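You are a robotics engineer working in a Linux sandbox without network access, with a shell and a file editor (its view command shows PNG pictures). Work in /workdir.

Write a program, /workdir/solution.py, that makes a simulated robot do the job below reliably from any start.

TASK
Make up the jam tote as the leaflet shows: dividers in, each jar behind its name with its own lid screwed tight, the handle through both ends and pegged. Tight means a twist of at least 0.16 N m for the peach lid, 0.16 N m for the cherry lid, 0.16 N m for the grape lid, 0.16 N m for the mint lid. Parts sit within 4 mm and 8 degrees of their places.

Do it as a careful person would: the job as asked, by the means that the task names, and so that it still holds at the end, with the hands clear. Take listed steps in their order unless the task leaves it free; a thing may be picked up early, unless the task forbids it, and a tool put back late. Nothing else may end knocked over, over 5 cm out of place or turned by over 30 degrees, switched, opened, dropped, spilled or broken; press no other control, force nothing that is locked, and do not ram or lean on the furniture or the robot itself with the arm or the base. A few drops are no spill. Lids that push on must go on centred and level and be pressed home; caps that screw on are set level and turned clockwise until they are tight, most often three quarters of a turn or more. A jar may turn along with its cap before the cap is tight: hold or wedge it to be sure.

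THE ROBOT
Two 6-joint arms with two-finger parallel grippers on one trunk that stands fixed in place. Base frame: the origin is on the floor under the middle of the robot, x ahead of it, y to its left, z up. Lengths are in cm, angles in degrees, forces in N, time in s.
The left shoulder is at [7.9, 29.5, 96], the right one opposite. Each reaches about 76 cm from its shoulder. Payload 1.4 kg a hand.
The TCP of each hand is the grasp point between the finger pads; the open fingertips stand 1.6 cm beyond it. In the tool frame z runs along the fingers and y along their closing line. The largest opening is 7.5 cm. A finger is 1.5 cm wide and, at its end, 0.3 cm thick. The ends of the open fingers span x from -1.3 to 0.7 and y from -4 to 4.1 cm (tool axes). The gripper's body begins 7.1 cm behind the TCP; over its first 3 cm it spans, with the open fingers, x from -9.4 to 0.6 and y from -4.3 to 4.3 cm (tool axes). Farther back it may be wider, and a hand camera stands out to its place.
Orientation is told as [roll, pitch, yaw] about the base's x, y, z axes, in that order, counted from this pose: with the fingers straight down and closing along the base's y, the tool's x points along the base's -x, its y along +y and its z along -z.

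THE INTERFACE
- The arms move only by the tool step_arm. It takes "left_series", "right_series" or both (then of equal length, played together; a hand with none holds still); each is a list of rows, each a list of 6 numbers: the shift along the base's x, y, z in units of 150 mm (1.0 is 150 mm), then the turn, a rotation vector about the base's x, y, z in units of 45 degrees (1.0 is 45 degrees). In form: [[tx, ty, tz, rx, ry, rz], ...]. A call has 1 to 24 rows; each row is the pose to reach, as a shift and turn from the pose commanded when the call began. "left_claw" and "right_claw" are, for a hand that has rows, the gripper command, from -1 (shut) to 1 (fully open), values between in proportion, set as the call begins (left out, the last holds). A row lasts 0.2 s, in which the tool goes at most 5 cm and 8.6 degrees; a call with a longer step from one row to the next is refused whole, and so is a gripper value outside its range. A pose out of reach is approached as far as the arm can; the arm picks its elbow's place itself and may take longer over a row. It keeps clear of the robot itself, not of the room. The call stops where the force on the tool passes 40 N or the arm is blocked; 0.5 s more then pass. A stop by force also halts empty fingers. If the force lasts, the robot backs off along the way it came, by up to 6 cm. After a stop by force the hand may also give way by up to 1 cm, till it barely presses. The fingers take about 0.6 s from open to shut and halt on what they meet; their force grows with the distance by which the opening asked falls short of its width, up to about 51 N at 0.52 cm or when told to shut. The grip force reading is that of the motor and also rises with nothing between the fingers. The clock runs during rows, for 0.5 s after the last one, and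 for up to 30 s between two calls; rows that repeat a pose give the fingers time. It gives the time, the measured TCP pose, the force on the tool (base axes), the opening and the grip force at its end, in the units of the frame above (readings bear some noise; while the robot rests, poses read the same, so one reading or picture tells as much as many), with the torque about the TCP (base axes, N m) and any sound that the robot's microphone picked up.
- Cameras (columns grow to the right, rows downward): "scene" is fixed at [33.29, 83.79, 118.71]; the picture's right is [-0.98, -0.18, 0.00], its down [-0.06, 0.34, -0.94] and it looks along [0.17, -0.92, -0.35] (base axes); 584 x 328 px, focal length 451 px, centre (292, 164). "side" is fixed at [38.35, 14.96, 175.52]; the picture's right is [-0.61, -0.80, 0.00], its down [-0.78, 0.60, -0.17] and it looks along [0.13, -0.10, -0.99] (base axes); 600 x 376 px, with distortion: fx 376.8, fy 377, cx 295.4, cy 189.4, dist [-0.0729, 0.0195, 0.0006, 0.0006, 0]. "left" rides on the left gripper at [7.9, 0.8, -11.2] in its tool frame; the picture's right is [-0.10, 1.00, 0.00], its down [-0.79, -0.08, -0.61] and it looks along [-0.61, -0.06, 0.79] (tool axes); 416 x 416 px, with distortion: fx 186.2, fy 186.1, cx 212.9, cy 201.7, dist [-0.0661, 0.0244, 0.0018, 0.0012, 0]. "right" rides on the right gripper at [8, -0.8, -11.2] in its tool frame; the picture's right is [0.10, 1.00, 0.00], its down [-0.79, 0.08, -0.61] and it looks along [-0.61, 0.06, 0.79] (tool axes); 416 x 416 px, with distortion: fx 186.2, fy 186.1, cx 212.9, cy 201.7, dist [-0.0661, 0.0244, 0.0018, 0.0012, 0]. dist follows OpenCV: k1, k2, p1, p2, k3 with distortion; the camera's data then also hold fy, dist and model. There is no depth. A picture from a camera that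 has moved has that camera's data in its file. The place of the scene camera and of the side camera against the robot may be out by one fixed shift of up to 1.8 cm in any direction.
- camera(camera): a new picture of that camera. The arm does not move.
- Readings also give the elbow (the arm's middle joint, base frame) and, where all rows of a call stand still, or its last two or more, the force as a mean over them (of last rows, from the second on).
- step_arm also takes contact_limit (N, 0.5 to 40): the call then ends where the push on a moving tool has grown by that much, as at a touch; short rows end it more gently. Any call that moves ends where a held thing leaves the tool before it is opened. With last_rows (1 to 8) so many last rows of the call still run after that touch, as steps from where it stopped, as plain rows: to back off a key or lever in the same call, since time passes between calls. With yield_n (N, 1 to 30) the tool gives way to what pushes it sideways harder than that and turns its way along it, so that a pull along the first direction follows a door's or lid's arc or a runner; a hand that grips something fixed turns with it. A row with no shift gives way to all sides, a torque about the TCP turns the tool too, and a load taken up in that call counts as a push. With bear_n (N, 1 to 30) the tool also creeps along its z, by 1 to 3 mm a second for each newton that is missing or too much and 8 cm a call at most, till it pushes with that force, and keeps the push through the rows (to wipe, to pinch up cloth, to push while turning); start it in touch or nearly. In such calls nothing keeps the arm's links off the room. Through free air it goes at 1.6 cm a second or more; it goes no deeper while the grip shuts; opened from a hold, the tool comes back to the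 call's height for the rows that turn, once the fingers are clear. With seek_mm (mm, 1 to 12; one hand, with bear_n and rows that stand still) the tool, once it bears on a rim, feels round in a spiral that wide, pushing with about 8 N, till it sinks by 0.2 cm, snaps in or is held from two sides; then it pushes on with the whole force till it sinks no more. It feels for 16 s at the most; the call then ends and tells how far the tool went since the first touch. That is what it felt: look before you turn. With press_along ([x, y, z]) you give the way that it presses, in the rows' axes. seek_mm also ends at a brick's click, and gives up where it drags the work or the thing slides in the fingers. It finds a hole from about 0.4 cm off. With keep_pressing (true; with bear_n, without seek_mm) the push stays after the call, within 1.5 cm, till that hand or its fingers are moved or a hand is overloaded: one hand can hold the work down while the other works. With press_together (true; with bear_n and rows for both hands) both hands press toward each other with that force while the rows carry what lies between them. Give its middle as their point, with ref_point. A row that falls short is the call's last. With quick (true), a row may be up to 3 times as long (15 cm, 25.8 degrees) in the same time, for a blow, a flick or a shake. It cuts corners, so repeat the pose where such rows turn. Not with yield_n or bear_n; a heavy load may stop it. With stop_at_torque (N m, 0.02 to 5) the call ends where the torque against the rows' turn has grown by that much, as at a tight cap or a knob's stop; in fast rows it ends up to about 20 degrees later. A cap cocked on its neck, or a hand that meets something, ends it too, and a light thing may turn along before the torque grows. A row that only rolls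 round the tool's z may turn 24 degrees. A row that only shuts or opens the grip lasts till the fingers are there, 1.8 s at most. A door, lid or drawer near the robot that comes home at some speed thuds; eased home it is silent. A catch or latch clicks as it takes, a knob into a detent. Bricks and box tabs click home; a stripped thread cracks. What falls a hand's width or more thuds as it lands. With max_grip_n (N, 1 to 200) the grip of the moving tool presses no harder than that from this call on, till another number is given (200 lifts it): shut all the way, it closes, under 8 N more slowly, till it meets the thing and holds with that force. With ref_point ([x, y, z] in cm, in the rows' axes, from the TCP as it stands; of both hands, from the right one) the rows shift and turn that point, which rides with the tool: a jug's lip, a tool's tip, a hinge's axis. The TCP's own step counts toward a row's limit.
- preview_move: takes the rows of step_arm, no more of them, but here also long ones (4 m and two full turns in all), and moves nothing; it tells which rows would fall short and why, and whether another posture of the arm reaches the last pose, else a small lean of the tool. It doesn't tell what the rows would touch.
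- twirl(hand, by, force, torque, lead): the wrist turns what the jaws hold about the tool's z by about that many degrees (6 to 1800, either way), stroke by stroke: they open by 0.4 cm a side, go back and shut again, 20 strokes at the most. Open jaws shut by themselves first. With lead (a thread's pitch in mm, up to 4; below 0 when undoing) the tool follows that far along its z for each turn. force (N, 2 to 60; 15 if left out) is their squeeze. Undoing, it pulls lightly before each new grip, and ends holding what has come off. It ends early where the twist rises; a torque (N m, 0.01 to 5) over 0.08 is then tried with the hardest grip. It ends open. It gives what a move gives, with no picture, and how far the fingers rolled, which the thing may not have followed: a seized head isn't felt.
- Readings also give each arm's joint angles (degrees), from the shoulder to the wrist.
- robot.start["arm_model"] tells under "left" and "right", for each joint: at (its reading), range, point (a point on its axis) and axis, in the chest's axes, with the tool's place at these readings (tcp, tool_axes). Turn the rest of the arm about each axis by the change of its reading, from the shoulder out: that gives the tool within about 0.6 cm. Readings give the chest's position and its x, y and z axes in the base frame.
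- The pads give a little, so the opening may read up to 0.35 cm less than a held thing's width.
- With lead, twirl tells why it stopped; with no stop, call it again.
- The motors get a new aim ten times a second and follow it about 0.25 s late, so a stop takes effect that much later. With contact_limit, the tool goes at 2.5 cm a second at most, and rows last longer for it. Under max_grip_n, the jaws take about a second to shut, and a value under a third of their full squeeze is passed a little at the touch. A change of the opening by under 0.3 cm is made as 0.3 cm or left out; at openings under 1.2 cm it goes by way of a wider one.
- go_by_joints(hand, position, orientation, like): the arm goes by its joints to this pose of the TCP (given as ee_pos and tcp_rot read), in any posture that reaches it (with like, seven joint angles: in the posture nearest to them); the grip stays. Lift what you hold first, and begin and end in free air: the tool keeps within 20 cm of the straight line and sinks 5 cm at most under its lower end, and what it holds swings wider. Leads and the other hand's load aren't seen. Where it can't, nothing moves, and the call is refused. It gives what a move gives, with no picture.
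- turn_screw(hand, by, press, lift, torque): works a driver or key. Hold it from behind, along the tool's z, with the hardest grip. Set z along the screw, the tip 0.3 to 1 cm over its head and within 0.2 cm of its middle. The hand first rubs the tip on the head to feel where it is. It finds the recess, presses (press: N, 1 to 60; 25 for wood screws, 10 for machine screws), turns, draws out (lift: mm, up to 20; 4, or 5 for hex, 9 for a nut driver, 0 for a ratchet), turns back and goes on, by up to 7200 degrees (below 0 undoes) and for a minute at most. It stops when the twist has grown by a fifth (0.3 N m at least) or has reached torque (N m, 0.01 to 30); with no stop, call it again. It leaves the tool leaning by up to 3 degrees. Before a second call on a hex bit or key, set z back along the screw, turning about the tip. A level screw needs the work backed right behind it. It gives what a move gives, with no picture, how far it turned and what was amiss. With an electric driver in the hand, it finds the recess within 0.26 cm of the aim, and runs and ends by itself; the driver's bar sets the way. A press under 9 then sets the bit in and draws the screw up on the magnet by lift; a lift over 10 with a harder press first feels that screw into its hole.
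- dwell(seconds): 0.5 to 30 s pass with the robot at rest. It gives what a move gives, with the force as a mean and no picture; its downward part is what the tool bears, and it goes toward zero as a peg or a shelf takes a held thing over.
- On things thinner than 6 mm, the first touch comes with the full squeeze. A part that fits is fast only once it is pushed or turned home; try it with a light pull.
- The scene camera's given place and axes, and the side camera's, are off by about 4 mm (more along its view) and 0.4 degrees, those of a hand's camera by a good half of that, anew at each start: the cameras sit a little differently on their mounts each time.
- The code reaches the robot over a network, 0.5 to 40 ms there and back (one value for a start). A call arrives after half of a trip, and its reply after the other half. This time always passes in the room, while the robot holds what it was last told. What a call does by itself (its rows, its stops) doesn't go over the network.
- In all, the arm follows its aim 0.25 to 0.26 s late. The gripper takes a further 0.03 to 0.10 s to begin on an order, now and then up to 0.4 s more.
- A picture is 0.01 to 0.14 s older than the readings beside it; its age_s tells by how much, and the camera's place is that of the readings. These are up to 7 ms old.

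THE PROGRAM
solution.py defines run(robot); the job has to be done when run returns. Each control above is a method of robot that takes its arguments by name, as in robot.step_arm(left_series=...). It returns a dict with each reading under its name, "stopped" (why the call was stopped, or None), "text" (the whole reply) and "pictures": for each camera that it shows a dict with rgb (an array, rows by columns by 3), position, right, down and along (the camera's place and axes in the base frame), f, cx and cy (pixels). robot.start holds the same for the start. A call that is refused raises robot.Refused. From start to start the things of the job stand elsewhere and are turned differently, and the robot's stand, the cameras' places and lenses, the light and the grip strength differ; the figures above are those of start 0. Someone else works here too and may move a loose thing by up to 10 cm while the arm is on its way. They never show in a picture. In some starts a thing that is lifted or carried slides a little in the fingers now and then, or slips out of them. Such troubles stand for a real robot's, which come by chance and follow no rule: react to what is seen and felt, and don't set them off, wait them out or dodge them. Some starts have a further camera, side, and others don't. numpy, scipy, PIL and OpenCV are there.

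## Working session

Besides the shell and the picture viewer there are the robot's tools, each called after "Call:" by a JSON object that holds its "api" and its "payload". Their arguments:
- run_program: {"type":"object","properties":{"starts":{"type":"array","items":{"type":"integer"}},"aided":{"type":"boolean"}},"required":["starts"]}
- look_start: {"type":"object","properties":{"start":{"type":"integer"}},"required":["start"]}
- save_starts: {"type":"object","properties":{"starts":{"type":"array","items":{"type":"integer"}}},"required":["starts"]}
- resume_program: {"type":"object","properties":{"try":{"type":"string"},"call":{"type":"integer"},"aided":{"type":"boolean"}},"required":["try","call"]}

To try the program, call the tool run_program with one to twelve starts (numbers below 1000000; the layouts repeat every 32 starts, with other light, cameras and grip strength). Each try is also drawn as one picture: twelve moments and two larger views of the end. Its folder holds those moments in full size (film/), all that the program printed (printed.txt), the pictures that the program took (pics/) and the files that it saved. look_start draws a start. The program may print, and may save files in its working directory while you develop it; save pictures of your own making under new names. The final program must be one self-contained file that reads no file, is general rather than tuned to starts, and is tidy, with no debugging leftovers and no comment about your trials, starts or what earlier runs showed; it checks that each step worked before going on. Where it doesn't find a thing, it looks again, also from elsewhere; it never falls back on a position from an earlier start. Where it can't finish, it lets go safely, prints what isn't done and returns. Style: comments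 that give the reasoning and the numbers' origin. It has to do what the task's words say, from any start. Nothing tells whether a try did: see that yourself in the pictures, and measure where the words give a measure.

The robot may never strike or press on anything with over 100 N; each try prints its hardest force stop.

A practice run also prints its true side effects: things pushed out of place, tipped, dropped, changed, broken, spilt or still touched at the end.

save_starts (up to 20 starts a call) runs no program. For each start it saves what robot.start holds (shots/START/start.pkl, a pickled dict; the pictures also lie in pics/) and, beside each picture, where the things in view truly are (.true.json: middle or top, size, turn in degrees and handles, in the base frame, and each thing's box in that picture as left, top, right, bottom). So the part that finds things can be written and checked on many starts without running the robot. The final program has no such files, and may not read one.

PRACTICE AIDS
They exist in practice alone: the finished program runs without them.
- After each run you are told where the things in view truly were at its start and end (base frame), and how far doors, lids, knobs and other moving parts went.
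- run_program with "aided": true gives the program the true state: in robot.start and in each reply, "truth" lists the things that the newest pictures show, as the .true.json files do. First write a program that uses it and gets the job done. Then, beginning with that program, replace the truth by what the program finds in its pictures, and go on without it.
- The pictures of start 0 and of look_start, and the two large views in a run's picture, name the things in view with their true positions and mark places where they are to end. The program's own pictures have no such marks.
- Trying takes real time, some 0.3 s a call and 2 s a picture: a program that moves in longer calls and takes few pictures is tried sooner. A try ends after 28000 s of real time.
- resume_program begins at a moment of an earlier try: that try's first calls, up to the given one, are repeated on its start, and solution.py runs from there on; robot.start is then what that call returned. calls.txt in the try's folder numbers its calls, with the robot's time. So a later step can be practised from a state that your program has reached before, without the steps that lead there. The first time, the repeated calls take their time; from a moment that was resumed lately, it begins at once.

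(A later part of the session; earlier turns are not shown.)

```bash
cd /workdir && wc -l src/*.py && ls runs | tail -20
```

```text
   106 src/10_math.py
   139 src/20_shapes.py
   121 src/30_things.py
   283 src/40_vision.py
   100 src/50_kinematics.py
   254 src/60_arm.py
   238 src/70_world.py
   151 src/75_paths.py
   117 src/80_looking.py
   333 src/85_handling.py
   161 src/87_lids.py
   116 src/88_handle.py
   125 src/90_job.py
  2244 total
031_start3
031_start5
031_start6
031_start7
032_start0
032_start1
032_start11
032_start14
032_start2
032_start3
032_start4
032_start5
032_start6
032_start7
032_start8
032_start9
033_start0
033_start14
033_start3
033_start9
```

```bash
cd /workdir && cat src/00*.py src/10_math.py src/20_shapes.py src/30_things.py 2>/dev/null
```

```text
import collections
import itertools

import cv2
import numpy as np
from scipy.spatial.distance import cdist
from scipy.spatial.transform import Rotation

# ---------------------------------------------------------------- poses
# Lengths are in cm. A pose is a 4 x 4 matrix; a twist is (shift, rotation vector in radians).

EX, EY, EZ = np.eye(3)
FINGERS_DOWN = np.diag([-1.0, 1.0, -1.0])  # the tool's axes at roll = pitch = yaw = 0
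DEG = np.pi / 180


def unit(v):
    v = np.asarray(v, float)
    return v / (np.linalg.norm(v, axis=-1, keepdims=True) + 1e-12)


def norm(v):
    return float(np.linalg.norm(v))


def turn(axis, degrees):
    """Rotation matrix about a unit axis."""
    x, y, z = axis
    c, s = np.cos(degrees * DEG), np.sin(degrees * DEG)
    k = 1 - c
    return np.array([[c + x * x * k, x * y * k - z * s, x * z * k + y * s],
                     [y * x * k + z * s, c + y * y * k, y * z * k - x * s],
                     [z * x * k - y * s, z * y * k + x * s, c + z * z * k]])


def exp_rot(v):
    return turn(unit(v), norm(v) / DEG)


def log_rot(R):
    v = np.array([R[2, 1] - R[1, 2], R[0, 2] - R[2, 0], R[1, 0] - R[0, 1]]) / 2
    s, c = norm(v), (np.trace(R) - 1) / 2
    if s < 1e-6:
        return v if c > 0 else Rotation.from_matrix(R).as_rotvec()
    return v / s * np.arctan2(s, c)


def pose(p=(0, 0, 0), R=None):
    T = np.eye(4)
    T[:3, 3] = p
    if R is not None:
        T[:3, :3] = R
    return T


def inv(T):
    return pose(-T[:3, :3].T @ T[:3, 3], T[:3, :3].T)


def apply(T, points):
    return np.asarray(points, float) @ T[:3, :3].T + T[:3, 3]


def shifted(T, shift):
    return pose(shift) @ T


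def about(point, R):
    """The motion that turns by R about a point."""
    return pose(point - R @ point, R)


def twist(A, B):
    """The twist that takes pose A to pose B."""
    return np.r_[B[:3, 3] - A[:3, 3], log_rot(B[:3, :3] @ A[:3, :3].T)]


def twisted(T, x):
    return pose(T[:3, 3] + x[:3], exp_rot(x[3:]) @ T[:3, :3])


def square(R):
    """The rotation nearest to a matrix of rounded figures."""
    u, _, v = np.linalg.svd(R)
    return u @ v


def angle(a, b):
    return float(np.arccos(np.clip(unit(a) @ unit(b), -1, 1))) / DEG


def heading(v):
    return float(np.arctan2(v[1], v[0])) / DEG


def wrap(degrees, period=360):
    return (degrees + period / 2) % period - period / 2


def align(a, b):
    """The smallest rotation that takes direction a to direction b."""
    return turn(unit(np.cross(a, b)), angle(a, b))


def flat(x, y, yaw=0.0, z=0.0):
    return pose((x, y, z), turn(EZ, yaw))


# ---------------------------------------------------------------- shapes
# Every thing is modelled as a few convex solids. They serve to predict the edges that a camera
# sees, to tell what hides what, and to keep the arm clear.

# Colours as (log red/green, log blue/green), which light and shade change little.
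COLOURS = {"board": (-0.24, 0.27), "wood": (0.24, -0.48), "walnut": (0.40, -0.17),
           "peg": (0.08, -0.17), "table": (0.04, -0.12), "grey": (0.02, 0.02),
           "peach": (0.52, -0.80), "cherry": (1.10, 0.05), "grape": (0.42, 0.78),
           "mint": (-0.62, -0.55), "peach jam": (0.48, -0.95), "cherry jam": (0.95, 0.05),
           "grape jam": (0.32, 0.50), "mint jam": (-0.45, -0.85), "unknown": (0, 0)}
MATERIAL = {name: i for i, name in enumerate(COLOURS)}
CHROMA = np.array(list(COLOURS.values()), np.float32)
UNKNOWN = MATERIAL["unknown"]
EDGE_STEP = 0.12  # between edge samples: under 2 px at the nearest working distance


class Shape:
    def __init__(self):
        self.solids, self.points, self.tangents, self.cones, self.corners = [], [], [], [], []

    def line(self, a, b):
        n = max(1, int(norm(b - a) / EDGE_STEP + 0.37))
        self.points.append(a + np.outer((np.arange(n) + 0.5) / n, b - a))
        self.tangents.append(np.tile(unit(b - a), (n, 1)))

    def loft(self, A, B, material, edges=True):
        """The convex solid between two outlines with equally many corners."""
        A, B = np.array(A, float), np.array(B, float)
        A1, B1 = np.roll(A, -1, 0), np.roll(B, -1, 0)
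        normals = unit(np.vstack([np.cross(A, A1).sum(0), np.cross(B, B1).sum(0),
                                  np.cross(B1 - A, B - A1)]))
        corners = np.vstack([A, B])
        on_face = np.vstack([A[:1], B[:1], A])
        normals *= np.sign(((on_face - corners.mean(0)) * normals).sum(1))[:, None]
        self.solids.append((normals, (corners @ normals.T).max(0), MATERIAL[material]))
        self.corners.append(corners)
        if edges:
            for a, b in zip(np.vstack([A, B, A]), np.vstack([A1, B1, B])):
                self.line(a, b)
        return self

    def box(self, x, y, z, material, edges=True):
        ring = [(x[0], y[0]), (x[1], y[0]), (x[1], y[1]), (x[0], y[1])]
        return self.loft(*[[(a, b, c) for a, b in ring] for c in z], material, edges)

    def plate(self, outline, y, material, edges=True):
        """An outline in x and z, extruded along y."""
        return self.loft(*[[(a, b, c) for a, c in outline] for b in y], material, edges)

    def circle(self, radius, z, at=(0, 0)):
        a = np.linspace(0, 2 * np.pi, int(2 * np.pi * radius / EDGE_STEP + 0.37), endpoint=False)
        self.points.append(np.c_[at[0] + radius * np.cos(a), at[1] + radius * np.sin(a), np.full_like(a, z)])
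        self.tangents.append(np.c_[-np.sin(a), np.cos(a), 0 * a])

    def lathe(self, profile, material, edges=True, at=(0, 0)):
        """A round solid about z from (radius, z) pairs."""
        a = np.arange(24) * np.pi / 12
        ring = lambda r, z: np.c_[at[0] + r * np.cos(a), at[1] + r * np.sin(a), np.full(24, z)]
        for low, high in zip(profile, profile[1:]):
            self.loft(ring(*low), ring(*high), material, False)
            if edges:
                self.cones.append(low + high)
        for r, z in profile if edges else ():
            self.circle(r, z)
        return self

    def done(self):
        most = max(len(s[1]) for s in self.solids)
        self.normals = np.array([np.resize(s[0], (most, 3)) for s in self.solids], np.float32)
        self.offsets = np.array([np.resize(s[1], most) for s in self.solids], np.float32)
        self.materials = np.array([s[2] for s in self.solids])
        self.points = np.vstack(self.points + [np.zeros((0, 3))])
        self.tangents = np.vstack(self.tangents + [np.zeros((0, 3))])
        self.low = np.array([c.min(0) for c in self.corners])
        self.high = np.array([c.max(0) for c in self.corners])
        self.middle = (self.low.min(0) + self.high.max(0)) / 2
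        self.radius = norm(self.high.max(0) - self.middle)
        return self

    def edges(self, eye):
        """Edge samples and their directions, with the outlines of round solids as seen from eye."""
        points, tangents = [self.points], [self.tangents]
        for r0, z0, r1, z1 in self.cones:
            touch = (r0 + (r1 - r0) / (z1 - z0) * (eye[2] - z0)) / (np.hypot(*eye[:2]) + 1e-9)
            n = max(1, int((z1 - z0) / EDGE_STEP + 0.37))
            for side in (-1, 1) if abs(touch) < 1 else ():
                a = np.arctan2(eye[1], eye[0]) + side * np.arccos(touch)
                out = np.array([np.cos(a), np.sin(a), 0])
                low, high = r0 * out + z0 * EZ, r1 * out + z1 * EZ
                points.append(low + np.outer((np.arange(n) + 0.5) / n, high - low))
                tangents.append(np.tile(unit(high - low), (n, 1)))
        return np.vstack(points), np.vstack(tangents)

    def cast(self, eye, rays):
        """For rays from eye: the distance to the first hit (inf for none), its material and normal."""
        far = np.full(len(rays), np.inf)
        material, normal = np.full(len(rays), UNKNOWN), np.zeros((len(rays), 3))
        rays = rays.astype(np.float32)
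        for normals, offsets, kind, low, high in zip(self.normals, self.offsets, self.materials,
                                                     self.low, self.high):
            to, size = (low + high) / 2 - eye, norm(high - low) / 2
            slack = to @ to - size * size
            near = np.flatnonzero(rays @ to > np.sqrt(slack)) if slack > 0 else np.arange(len(rays))
            if not len(near):
                continue
            slope = rays[near] @ normals.T
            slope[np.abs(slope) < 1e-9] = 1e-9
            t = (offsets - normals @ eye).astype(np.float32) / slope
            entries = np.where(slope < 0, t, -np.inf)
            face = entries.argmax(1)
            entry = entries[np.arange(len(near)), face]
            hit = (entry > 0) & (entry < np.where(slope > 0, t, np.inf).min(1)) & (entry < far[near])
            k = near[hit]
            far[k], material[k], normal[k] = entry[hit], kind, normals[face[hit]]
        return far, material, normal

    def distance(self, points, reach):
        """How far points lie outside the shape, a little short of the truth off its corners.
        Points farther off than their reach may read as infinitely far."""
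        far = np.full(len(points), np.inf)
        near = np.flatnonzero(box_distance(points, self.low.min(0), self.high.max(0)) < reach)
        for normals, offsets, low, high in zip(self.normals, self.offsets, self.low, self.high) if len(near) else ():
            boxed = box_distance(points[near], low, high)
            close = boxed < reach[near]
            k = near[close]
            far[k] = np.minimum(far[k], np.maximum((points[k] @ normals.T - offsets).max(1), boxed[close]))
        return far


def box_distance(points, low, high):
    out = np.maximum(low - points, points - high)
    beyond = np.maximum(out, 0)
    return np.sqrt((beyond * beyond).sum(1)) + np.minimum(out.max(1), 0)


def pm(half):
    return -half, half


# ---------------------------------------------------------------- the kit
# Sizes were measured in close-up pictures. Each part's origin is the middle of its underside
# (the bar's is its centre); the tote's long side is its y, and its names face -x.

FLAVOURS = ("peach", "cherry", "grape", "mint")  # along the name plates, from +y to -y
CELL_Y = dict(zip(FLAVOURS, (7.95, 2.65, -2.65, -7.95)))
SLOT_Y = (5.3, -5.3)
FLOOR_Z, WALL_Z, POST_Z = 0.6, 3.8, 12.6
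POST_IN, POST_OUT = 10.4, 11.2
HOLE_Z = 10.7  # middle of the posts' holes, which are 0.1 wider than the bar on each side
BAR_HALF = np.array([0.7, 13.7, 0.6])
PEG_Y = 11.95  # the bar's peg holes
JAR_R, JAR_H, LID_R, LID_H = 2.2, 5.2, 2.3, 1.2
HEAD_R, SHAFT_R, SHAFT_H, PEG_H = 0.65, 0.25, 1.8, 3.3
LID_REST, LID_SEAT = 4.6, 4.3  # a lid's underside above the jar's foot: set on, and screwed home
PEG_Z = BAR_HALF[2] - SHAFT_H  # a peg's tip below the bar's axis, when its head rests on the bar
DIVIDER_HALF, DIVIDER_T, DIVIDER_H = 2.8, 0.4, 3.2


def tote_shape():
    s = Shape().box(pm(2.45), pm(POST_IN), (0, FLOOR_Z), "wood")
    s.box(pm(2.45), pm(0.2), (FLOOR_Z, WALL_Z), "wood")
    for k in (-1, 1):
        end = (k * POST_IN, k * POST_OUT)
        s.plate([(-3.25, 0), (3.25, 0), (3.25, WALL_Z), (1.8, 5), (-1.8, 5), (-3.25, WALL_Z)], end, "wood")
        for z in ((5, HOLE_Z - 0.7), (HOLE_Z + 0.7, POST_Z)):
            s.box(pm(1.8), end, z, "wood")
        for x in ((-1.8, -0.8), (0.8, 1.8)):
            s.box(x, end, (HOLE_Z - 0.7, HOLE_Z + 0.7), "wood")
        s.box((k * 2.88, k * 3.25), pm(POST_IN), (0, WALL_Z), "wood")
        for y in ((-POST_IN, -5.6), pm(5.0), (5.6, POST_IN)):  # the slots lie between these
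            s.box((k * 2.45, k * 2.88), y, (FLOOR_Z, WALL_Z), "wood")
    for flavour, y in zip(FLAVOURS, (7.8, 2.6, -2.6, -7.8)):
        s.box((-3.26, -3.25), (y - 2.35, y + 2.35), (0.87, 3.06), flavour)
    return s.done()


def board_shape():
    """The board, origin on its top, with the peg block, the divider stands and the bar's rests."""
    s = Shape().box(pm(16.93), pm(26.43), (-0.8, 0), "board")
    s.box((-11.7, -9.3), (-9.6, -2.4), (0, 2.0), "wood")
    for y, k in itertools.product((2.5, 7.5), (-1, 1)):
        s.box((-12.5, -8.5), (y + k * 0.42, y + k * 0.8), (0, 0.97), "board")
    for y in (-12.5, 4.5):
        s.box((9.8, 13.2), (y - 0.5, y + 0.5), (0, 1.2), "board")
    return s.done()


def bar_shape():
    ring = lambda w, y, h: [(-w, y, -h), (w, y, -h), (w, y, h), (-w, y, h)]
    w, tip, h = BAR_HALF
    s = Shape().loft(ring(w, 0.55 - tip, h), ring(w, tip - 0.55, h), "walnut")
    for k in (-1, 1):
        s.loft(ring(w, k * (tip - 0.55), h), ring(w - 0.2, k * tip, h - 0.2), "walnut")
        for z in (-h, h):
            s.lathe([(0.34, z - 0.003), (0.34, z + 0.003)], "unknown", False, (0, k * PEG_Y))
            s.circle(0.34, z, (0, k * PEG_Y))
    return s.done()


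def jar_shape(flavour):
    """What shows of a jar: the glass is too faint, so the jam inside and the label's borders."""
    s = Shape().lathe([(1.86, 0.4), (1.99, 0.8), (1.99, 3.35), (1.65, 4.42)], flavour + " jam")
    s.lathe([(JAR_R, 1.45), (JAR_R, 2.75)], "unknown", False)
    s.circle(JAR_R, 1.45)
    s.circle(JAR_R, 2.75)
    return s.done()


TOTE, BOARD, BAR = tote_shape(), board_shape(), bar_shape()
DIVIDER = Shape().box(pm(DIVIDER_HALF), pm(DIVIDER_T / 2), (0, DIVIDER_H), "walnut").done()
PEG = Shape().lathe([(SHAFT_R, 0), (SHAFT_R, SHAFT_H)], "peg").lathe([(0.645, SHAFT_H), (0.645, 3.23)], "peg").done()
JARS = {f: jar_shape(f) for f in FLAVOURS}
GLASS = Shape().lathe([(JAR_R, 0), (JAR_R, 3.65), (1.95, 4.2), (1.95, JAR_H)], "unknown").done()
LIDS = {f: Shape().lathe([(2.26, 0), (2.26, LID_H)], f).done() for f in FLAVOURS}

# ---------------------------------------------------------------- the gripper
# A finger's sections, measured with the other hand's camera: tool z, back edge x, and the inner
# and outer face's y beyond the pad. Its front edge, toward the camera, is straight.

FINGER_FRONT = 0.63
FINGER_SECTIONS = np.array([(1.45, -0.48, 0.0, 0.31), (0.2, -1.62, 0.0, 0.53), (-1.2, -2.87, 0.08, 0.76),
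                            (-2.8, -4.29, 0.17, 1.41), (-4.3, -6.01, 0.26, 2.03), (-5.5, -8.67, 0.33, 2.51)])
WIDEST = 7.5


def finger_shape(k):
    s = Shape()
    rings = [[(back, k * inner, z), (FINGER_FRONT, k * inner, z), (FINGER_FRONT, k * outer, z), (back, k * outer, z)]
             for z, back, inner, outer in FINGER_SECTIONS]
    for a, b in zip(rings, rings[1:]):
        s.loft(a, b, "grey")
    return s.done()


def finger_balls():
    """Balls (x, y, z, radius) that fill the finger on the +y side; points mark its edges."""
    balls = []
    for z in (1.55, 1.2, 0.8, 0.4, 0.0, -0.5, -1.1, -1.8, -2.6, -3.5, -4.5, -5.5, -6.4):
        back, inner, outer = (np.interp(-z, -FINGER_SECTIONS[:, 0], c) for c in FINGER_SECTIONS.T[1:])
        r = (outer - inner) / 2 * (z < 1.5)
        n = int((FINGER_FRONT - back - 2 * r) / (0.3 + r)) + 2
        balls += [(x, (inner + outer) / 2, z, r) for x in np.linspace(back + r, FINGER_FRONT - r, n)]
        balls += [(x, outer, z, 0) for x in (back, FINGER_FRONT)]
    return np.array(balls)


FINGERS = {k: finger_shape(k) for k in (-1, 1)}
PALM = Shape().box((-9.4, 0.8), pm(6.5), (-9, -5.52), "grey").box((-7.4, -1.4), pm(3), (-20, -9), "grey").done()
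FINGER_BALLS = finger_balls()
# The body (as the robot's description gives it), its motor, and the camera on its stalk.
BODY_BALLS = np.array([(x, y, -8.4, 1.9) for x in np.linspace(-8, -0.8, 4) for y in np.linspace(-3.1, 3.1, 4)]
                      + [(-4.4, 0, z, 3.3) for z in (-11, -14, -17)]
                      + [(x, 0, -11 - 0.2 * x, 1.0) for x in (0, 2, 4, 6)] + [(9.6, 0, -12.7, 2.4)])


def hand_balls(gap):
    finger = FINGER_BALLS + (0, gap / 2, 0, 0)
    return np.vstack([finger, finger * (1, -1, 1, 1), BODY_BALLS])
```

```bash
cd /workdir && cat src/40_vision.py src/50_kinematics.py
```

```text
# ---------------------------------------------------------------- seeing
# The joint readings are degrees off, so each picture is matched against the edges of the model.
# That gives the true pose of the hand and of the things in view, relative to each other.


GAMMA = 2.2  # pictures are blurred in linear light, so edges are located there


class Picture:
    def __init__(self, data):
        self.rgb = np.ascontiguousarray(data["rgb"][..., :3], np.float32)
        self.focal = np.array([data["f"], data.get("fy", data["f"])], float)
        self.centre = np.array([data["cx"], data["cy"]], float) - 0.5  # whole numbers at pixel centres
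        self.dist = np.array(data.get("dist", np.zeros(5)), float)
        self.size = np.array(self.rgb.shape[1::-1])
        self.told = pose(data["position"], square(np.array([data["right"], data["down"], data["along"]]).T))

    def project(self, points):
        """Pixels of points in the camera's frame; far outside the picture for points out of view."""
        seen = points[..., 2] > 0.5
        xy = points[..., :2] / np.where(seen, points[..., 2], 1)[..., None]
        x, y = xy[..., 0], xy[..., 1]
        r2 = x * x + y * y
        k1, k2, p1, p2, k3 = self.dist
        gain = 1 + r2 * (k1 + r2 * (k2 + r2 * k3))
        bent = np.stack([x * gain + 2 * p1 * x * y + p2 * (r2 + 2 * x * x),
                         y * gain + p1 * (r2 + 2 * y * y) + 2 * p2 * x * y], -1)
        return np.where((seen & (r2 < 3))[..., None], bent * self.focal + self.centre, -1e4)

    def rays(self, pixels):
        K = np.array([[self.focal[0], 0, self.centre[0]], [0, self.focal[1], self.centre[1]], [0, 0, 1]])
        xy = cv2.undistortPoints(np.asarray(pixels, float).reshape(-1, 1, 2), K, self.dist)[:, 0]
        return unit(np.c_[xy, np.ones(len(xy))])

    def inside(self, pixels, border=3):
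        return ((pixels > border) & (pixels < self.size - 1 - border)).all(-1)

    def colours(self, pixels):
        """Interpolated colours at a two-dimensional array of pixels."""
        return cv2.remap(self.rgb, pixels.astype(np.float32), None, cv2.INTER_LINEAR,
                         borderMode=cv2.BORDER_REPLICATE)


def chroma(rgb):
    logs = np.log(rgb + 12)  # the offset keeps grain in dark places from reading as colour
    return logs[..., [0, 2]] - logs[..., 1:2]


def likeness(seen, wanted):
    """0 to 1: how well a chroma fits a material's, which glare may pale and shade may deepen."""
    size = (wanted * wanted).sum(-1) + 1e-6
    scale = np.clip((seen * wanted).sum(-1) / size, 0.4, 1.6)
    miss = ((seen - scale[..., None] * wanted) ** 2).sum(-1)
    return np.exp(-0.5 * miss / (0.085 + 0.17 * scale * np.sqrt(size)) ** 2)


def cast(scene, camera, rays):
    """First hits of rays (camera frame) among (shape, pose) pairs: distance, material, normal, owner."""
    far, owner = np.full(len(rays), np.inf), np.full(len(rays), -1)
    material, normal = np.full(len(rays), UNKNOWN), np.zeros((len(rays), 3))
    for i, (shape, T) in enumerate(scene):
        local = inv(T) @ camera
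        f, m, n = shape.cast(local[:3, 3], rays @ local[:3, :3].T)
        k = f < far
        far[k], material[k], normal[k], owner[k] = f[k], m[k], n[k] @ T[:3, :3].T, i
    return far, material, normal, owner


class Edges:
    """Samples of the model's edges that a camera should see, with the materials on both sides."""

    def __init__(self, picture, camera, scene, wanted, spacing, clean):
        parts = []
        for i in wanted:
            shape, T = scene[i]
            local = inv(camera) @ T
            points, tangents = shape.edges(inv(local)[:3, 3])
            seen = apply(local, points)
            pixels = picture.project(seen)
            k = np.flatnonzero(picture.inside(pixels))
            step = picture.project(seen[k] + EDGE_STEP * tangents[k] @ local[:3, :3].T) - pixels[k]
            length = np.minimum(np.linalg.norm(step, axis=1), spacing)
            keep = (np.diff(np.r_[0, np.cumsum(length) // spacing]) > 0) & (length > 0.1)
            k, along = k[keep], unit(step[keep])
            parts.append((np.full(len(k), i), k, points[k], seen[k], pixels[k], along))
        self.owner, self.index, self.local, seen, self.pixels, along = map(np.concatenate, zip(*parts))
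        self.across = along[:, ::-1] * [-1, 1]
        self.sides = np.zeros((len(seen), 2), int)
        if not len(seen):
            return
        # An edge counts if nothing hides it, the surfaces on its two sides differ, and each of
        # them is at least `clean` pixels wide, so that blur does not merge it with the next edge.
        offsets = np.array([-clean, -0.35, 0.35, clean])
        probes = self.pixels[None] + offsets[:, None, None] * self.across[None]
        far, material, normal, owner = (a.reshape(4, len(seen), *a.shape[1:])
                                        for a in cast(scene, camera, picture.rays(probes)))
        depth = np.linalg.norm(seen, axis=1)
        slack = 0.25 + 0.012 * depth
        bend = lambda a, b: np.linalg.norm(normal[a] - normal[b], axis=1)
        far = np.minimum(far, 1e3)
        visible = far[1:3].min(0) > depth - slack
        own = ((owner[1:3] == self.owner) & (far[1:3] < depth + 2 * slack)).any(0)
        differ = (material[1] != material[2]) | (bend(1, 2) > 0.5) | (np.abs(far[1] - far[2]) > 4 * slack)
        wide = ((material[0] == material[1]) & (material[3] == material[2])
                & (bend(0, 1) < 0.8) & (bend(2, 3) < 0.8))
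        self.sides = material[1:3].T
        self.keep(visible & own & differ & wide)

    def keep(self, mask):
        for name in ("owner", "index", "local", "pixels", "across", "sides"):
            setattr(self, name, getattr(self, name)[mask])

    def scan(self, picture, reach):
        """Looks across each edge. Gives the offsets (px), the contrast there and a 0 to 1 score
        for how much the picture at each offset looks like that edge."""
        t = np.arange(-2 * reach - 4, 2 * reach + 5) / 2
        line = self.pixels[:, None] + t[None, :, None] * self.across[:, None]
        along = self.across[:, None, ::-1] * [1, -1]
        profile = sum(picture.colours(line + s * along) for s in (-1.2, 0, 1.2)) / 3
        contrast = np.linalg.norm(profile[:, 6:-2] - profile[:, 2:-6], axis=2)
        score = contrast ** 2 / (contrast ** 2 + (12 + 0.12 * profile[:, 4:-4].mean(2)) ** 2)
        light = profile ** GAMMA
        contrast = np.linalg.norm(light[:, 6:-2] - light[:, 2:-6], axis=2)
        tint = chroma(profile)
        for side, seen in zip(self.sides.T, (tint[:, :-8], tint[:, 8:])):
            like = likeness(seen, CHROMA[side][:, None])
            like[side == UNKNOWN] = 0.7
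            score *= 0.2 + 0.8 * like
        return t[4:-4], contrast, score * picture.inside(line[:, 4:-4], 1)


class Free:
    """An unknown pose: a correction about `point`, with prior twists `spread` (6 x n, one sigma)."""

    def __init__(self, point, spread):
        self.point, self.spread = np.array(point, float), np.array(spread, float)
        self.z = np.zeros(self.spread.shape[1])
        self.cov = self.spread @ self.spread.T

    def motion(self):
        x = self.spread @ self.z
        return shifted(about(self.point, exp_rot(x[3:])), x[:3])

    def sigma(self, point, directions):
        """The uncertainty that is left at a point, along the worst of the given directions."""
        J = np.array([np.r_[d, np.cross(point - self.point, d)] for d in directions])
        return float(np.sqrt(np.linalg.eigvalsh(J @ self.cov @ J.T).max()))


class Placed:
    """A shape or a picture at a guessed pose, moved by a chain of unknowns (the outermost first)."""

    def __init__(self, what, guess, chain=(), name=None, measure=True):
        self.what, self.guess, self.chain, self.name, self.measure = what, guess, tuple(chain), name, measure

    @property
    def T(self):
        T = self.guess
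        for free in reversed(self.chain):
            T = free.motion() @ T
        return T


class Match:
    """Fits unknown poses so that the model's edges fall on those in the pictures.
    views is a list of (placed picture, list of placed shapes)."""

    def __init__(self, views):
        self.views = views
        self.free = list({id(f): f for camera, scene in views for p in [camera] + scene for f in p.chain}.values())
        ends = np.cumsum([len(f.z) for f in self.free])
        self.slot = {id(f): slice(end - len(f.z), end) for f, end in zip(self.free, ends)}
        self.rng = np.random.default_rng(0)

    @property
    def z(self):
        return np.concatenate([f.z for f in self.free])

    @z.setter
    def z(self, value):
        for f in self.free:
            f.z = value[self.slot[id(f)]].copy()

    def predict(self, spacing, clean):
        self.edges = [Edges(camera.what, camera.T, [(p.what, p.T) for p in scene],
                            [i for i, p in enumerate(scene) if p.measure], spacing, clean)
                      for camera, scene in self.views]

    def linearise(self):
        """Moves the samples to the present poses; gives their shift across the edge per unknown."""
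        rows = []
        for (camera, scene), edges in zip(self.views, self.edges):
            world = np.zeros((len(edges.owner), 3))
            for i in np.unique(edges.owner):
                world[edges.owner == i] = apply(scene[i].T, edges.local[edges.owner == i])
            eye = camera.T
            seen = apply(inv(eye), world)
            edges.pixels = camera.what.project(seen)
            slope = np.stack([((camera.what.project(seen + 0.01 * e) - edges.pixels) * edges.across).sum(1)
                              for e in np.eye(3)], 1) / 0.01 @ eye[:3, :3].T
            slope[~camera.what.inside(edges.pixels, -30)] = 0
            J = np.zeros((len(world), len(self.z)))
            for f in self.free:
                sign = np.array([f in p.chain for p in scene], float)[edges.owner] - (f in camera.chain)
                lever = world - apply(f.motion(), f.point)
                J[:, self.slot[id(f)]] = sign[:, None] * np.c_[slope, np.cross(lever, slope)] @ f.spread
            rows.append(J)
        return np.vstack(rows)

    def scan(self, reach):
        scans = [e.scan(camera.what, reach) for (camera, _), e in zip(self.views, self.edges) if len(e.owner)]
        return scans[0][0], np.vstack([s[1] for s in scans]), np.vstack([s[2] for s in scans])

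    def search(self, only=None, scale=1.0):
        """Coarse step: tries thousands of poses from the prior against the scanned edges and
        narrows down on the best. With `only`, just those unknowns are varied."""
        self.predict(5, 1.0)
        J = self.linearise()
        vary = np.zeros(J.shape[1], bool)
        for f in only or self.free:
            vary[self.slot[id(f)]] = True
        moves = np.abs(J[:, vary]).sum(1) > 0
        if moves.sum() < 6:
            return
        J = J[moves][:, vary]
        spread = scale * np.percentile(np.linalg.norm(J, axis=1), 75)
        reach = int(np.clip(3 * spread, 6, 45))
        score = self.scan(reach)[2][moves].astype(np.float32)
        rows, start = np.arange(len(J)) * score.shape[1], self.z[vary]
        tries = self.rng.normal(size=(2500, vary.sum())) * scale
        tries[0] = 0
        for blur in np.geomspace(max(0.3 * spread, 1.2), 1.0, 6):
            wide = cv2.dilate(score, np.ones((1, 2 * int(blur) + 1), np.uint8))
            wide = cv2.GaussianBlur(wide, (0, 1), 1.5 * blur, borderType=cv2.BORDER_CONSTANT).ravel()
            at = np.clip(np.rint(2 * (tries @ J.T + reach)), 0, score.shape[1] - 1).astype(int)
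            merit = wide[at + rows].sum(1) - 0.25 * ((start + tries) ** 2).sum(1)
            best = tries[np.argsort(-merit)[:40]]
            jitter = self.rng.normal(size=(1200, 40)) @ (best - best.mean(0)) / np.sqrt(40)
            tries = np.vstack([best, best[self.rng.integers(0, 40, 1200)] + 0.5 * jitter])
        z = self.z
        z[vary] += best[0]
        self.z = z

    def refine(self, widths=(3.0, 2.0, 1.2, 0.8, 0.8)):
        """Fine step: Gauss-Newton on the sub-pixel offsets of the nearest fitting edges."""
        for i, width in enumerate(widths):
            if i in (0, 2):
                self.predict(3, 1.8)
            J = self.linearise()
            self.offset = self.weight = self.hit = np.zeros(len(J))
            if len(J) < 3:
                return self
            t, contrast, score = self.scan(int(2.5 * width) + 2)
            left, mid, right = contrast[:, :-2], contrast[:, 1:-1], contrast[:, 2:]
            peaks = (mid >= left) & (mid > right)
            pick = (peaks * score[:, 1:-1] * np.exp(-0.5 * (t[1:-1] / (1.3 * width)) ** 2)).argmax(1)
            at = np.arange(len(J)), pick
            curve = np.minimum(left[at] - 2 * mid[at] + right[at], -1e-6)
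            self.offset = t[1:-1][pick] + np.clip(0.25 * (left[at] - right[at]) / curve, -0.25, 0.25)
            quality = score[:, 1:-1][at] * peaks[at]
            z, step = self.z, np.zeros(J.shape[1])
            for _ in range(4):
                # Samples count as 0.7 px each, thrice their scatter, since neighbours err alike.
                self.weight = quality / (1 + ((self.offset - J @ step) / (0.6 * width)) ** 2) ** 2 / 0.7 ** 2
                H = (J.T * self.weight) @ J + np.eye(len(z))
                step = np.linalg.solve(H, J.T @ (self.weight * self.offset) - z)
            self.z = z + step
            self.offset = self.offset - J @ step
            self.hit = np.minimum(quality / 0.3, 1) * np.exp(-0.5 * (self.offset / 0.7) ** 2)
        cov = np.linalg.inv(H)
        for f in self.free:
            f.cov = f.spread @ cov[self.slot[id(f)], self.slot[id(f)]] @ f.spread.T
        self.cov = cov
        return self

    def support(self, name=None, view=None):
        """The share of a thing's expected edge samples that were found, and their number."""
        chosen = np.concatenate([np.array([(name is None or p.name == name) and view in (None, k)
                                           for p in scene], bool)[edges.owner]
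                                 for k, ((_, scene), edges) in enumerate(zip(self.views, self.edges))])
        return (float(self.hit[chosen].mean()) if chosen.any() else 0.0), int(chosen.sum())


# ---------------------------------------------------------------- kinematics
# Joint angles here are geometric, in degrees: azimuth, the three pitches (positive downward),
# wrist yaw and roll. All functions take one pose or a stack of them.


def turns(axis, degrees):
    """A stack of rotations about base axis 0, 1 or 2."""
    c, s = np.cos(np.multiply(degrees, DEG)), np.sin(np.multiply(degrees, DEG))
    R = np.zeros(np.shape(c) + (3, 3))
    i, j = (axis + 1) % 3, (axis + 2) % 3
    R[..., axis, axis], R[..., i, i], R[..., j, j], R[..., i, j], R[..., j, i] = 1, c, c, -s, s
    return R


def poses(p, R):
    T = np.zeros(np.broadcast_shapes(np.shape(p)[:-1], R.shape[:-2]) + (4, 4))
    T[..., :3, :3], T[..., :3, 3], T[..., 3, 3] = R, p, 1
    return T


def aimed(course, tilt, lean=0.0):
    """Tool axes with the fingers tilted from straight down toward a course, then leant to its left."""
    return turns(2, course) @ turns(1, np.negative(tilt)) @ turns(0, lean) @ FINGERS_DOWN


class Kinematics:
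    """The arm as its motors see it; lengths and limits come from the robot's own model."""

    def __init__(self, start, side):
        model = start["arm_model"][side]
        chest = pose(start["chest position"], square(np.array(start["chest axes"]).T))
        used = [i for i, (low, high) in enumerate(model["range"]) if high > low]
        points = apply(chest, np.array(model["point"])[used])
        axes = np.array(model["axis"])[used] @ chest[:3, :3].T
        tool = chest @ pose(model["tcp"], square(np.array(model["tool_axes"]).T))
        wrist = points[5] + axes[5] * ((points[4] - points[5]) @ axes[5])  # where the last two axes meet
        self.base = np.r_[points[0, :2], points[1, 2]]
        self.lengths = np.linalg.norm(np.diff([self.base, *points[1:4], wrist], axis=0), axis=1)
        self.tip = -apply(inv(tool), wrist)
        here = self.solve(tool)[0]
        sense = np.sign((self.chain(here)[2] * axes).sum(1))
        travel = np.array(model["range"])[used] - np.array(model["at"])[used, None]
        self.low, self.high = np.sort(here[:, None] + sense[:, None] * travel).T
        self.low[2] = 26  # a straighter elbow follows its commands poorly

    def chain(self, q):
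        """The tool's pose, and a point on and the direction of each joint axis."""
        q = np.asarray(q, float)
        plane = turns(2, q[..., 0])
        out, across = plane[..., 0], plane[..., 1]
        pitch = np.cumsum(q[..., 1:4], -1)
        points = [self.base + 0 * out, self.base + self.lengths[0] * out]
        for i in range(3):
            p = pitch[..., i, None] * DEG
            points.append(points[-1] + self.lengths[i + 1] * (np.cos(p) * out - np.sin(p) * EZ))
        wrist = plane @ turns(1, pitch[..., 2] + 90)
        R = wrist @ turns(0, q[..., 4]) @ turns(2, q[..., 5])
        axes = [plane[..., 2], across, across, across, wrist[..., 0], R[..., 2]]
        return poses(points[-1] + R @ self.tip, R), np.stack(points + points[-1:], -2), np.stack(axes, -2)

    def pose(self, q):
        return self.chain(q)[0]

    def jacobian(self, q):
        """The tool's twist per degree of each joint."""
        T, points, axes = self.chain(q)
        return np.c_[np.cross(axes, T[:3, 3] - points), axes].T * DEG

    def solve(self, T):
        """Joint angles for a pose, elbow up, and by how many cm it lies out of reach."""
        R = T[..., :3, :3]
        wrist = T[..., :3, 3] - R @ self.tip - self.base
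        azimuth = np.arctan2(wrist[..., 1], wrist[..., 0]) / DEG
        local = turns(2, -azimuth) @ R
        pitch = np.arctan2(local[..., 0, 2], local[..., 2, 2]) % (2 * np.pi) - np.pi / 2
        rest = turns(1, -pitch / DEG - 90) @ local
        offset, upper, fore, last = self.lengths
        out = np.hypot(wrist[..., 0], wrist[..., 1]) - offset - last * np.cos(pitch)
        down = -wrist[..., 2] - last * np.sin(pitch)
        span = np.hypot(out, down)
        elbow = np.arccos(np.clip((span ** 2 - upper ** 2 - fore ** 2) / (2 * upper * fore), -1, 1))
        shoulder = np.arctan2(down, out) - np.arctan2(fore * np.sin(elbow), upper + fore * np.cos(elbow))
        q = np.stack([azimuth * DEG, shoulder, elbow, pitch - shoulder - elbow,
                      np.arctan2(-rest[..., 1, 2], rest[..., 2, 2]),
                      np.arctan2(-rest[..., 0, 1], rest[..., 0, 0])], -1) / DEG
        return q, np.maximum(span - upper - fore, 0)

    def leeway(self, q):
        """Degrees to the nearest joint limit."""
        return np.minimum(q - self.low, self.high - q).min(-1)

    def gravity(self, q):
        """The torque (N m) that the arm's weight puts on each joint, from rough link masses."""
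        _, P, A = self.chain(q)
        links = ((1, 1.5, (P[..., 1, :] + P[..., 2, :]) / 2), (2, 1.0, (P[..., 2, :] + P[..., 3, :]) / 2),
                 (3, 0.8, P[..., 4, :]), (5, 0.8, P[..., 5, :] + 7 * A[..., 5, :]))
        return sum((np.arange(6) <= last) * kg * 0.0981 * (np.cross(EZ, centre[..., None, :] - P) * A).sum(-1)
                   for last, kg, centre in links)
```

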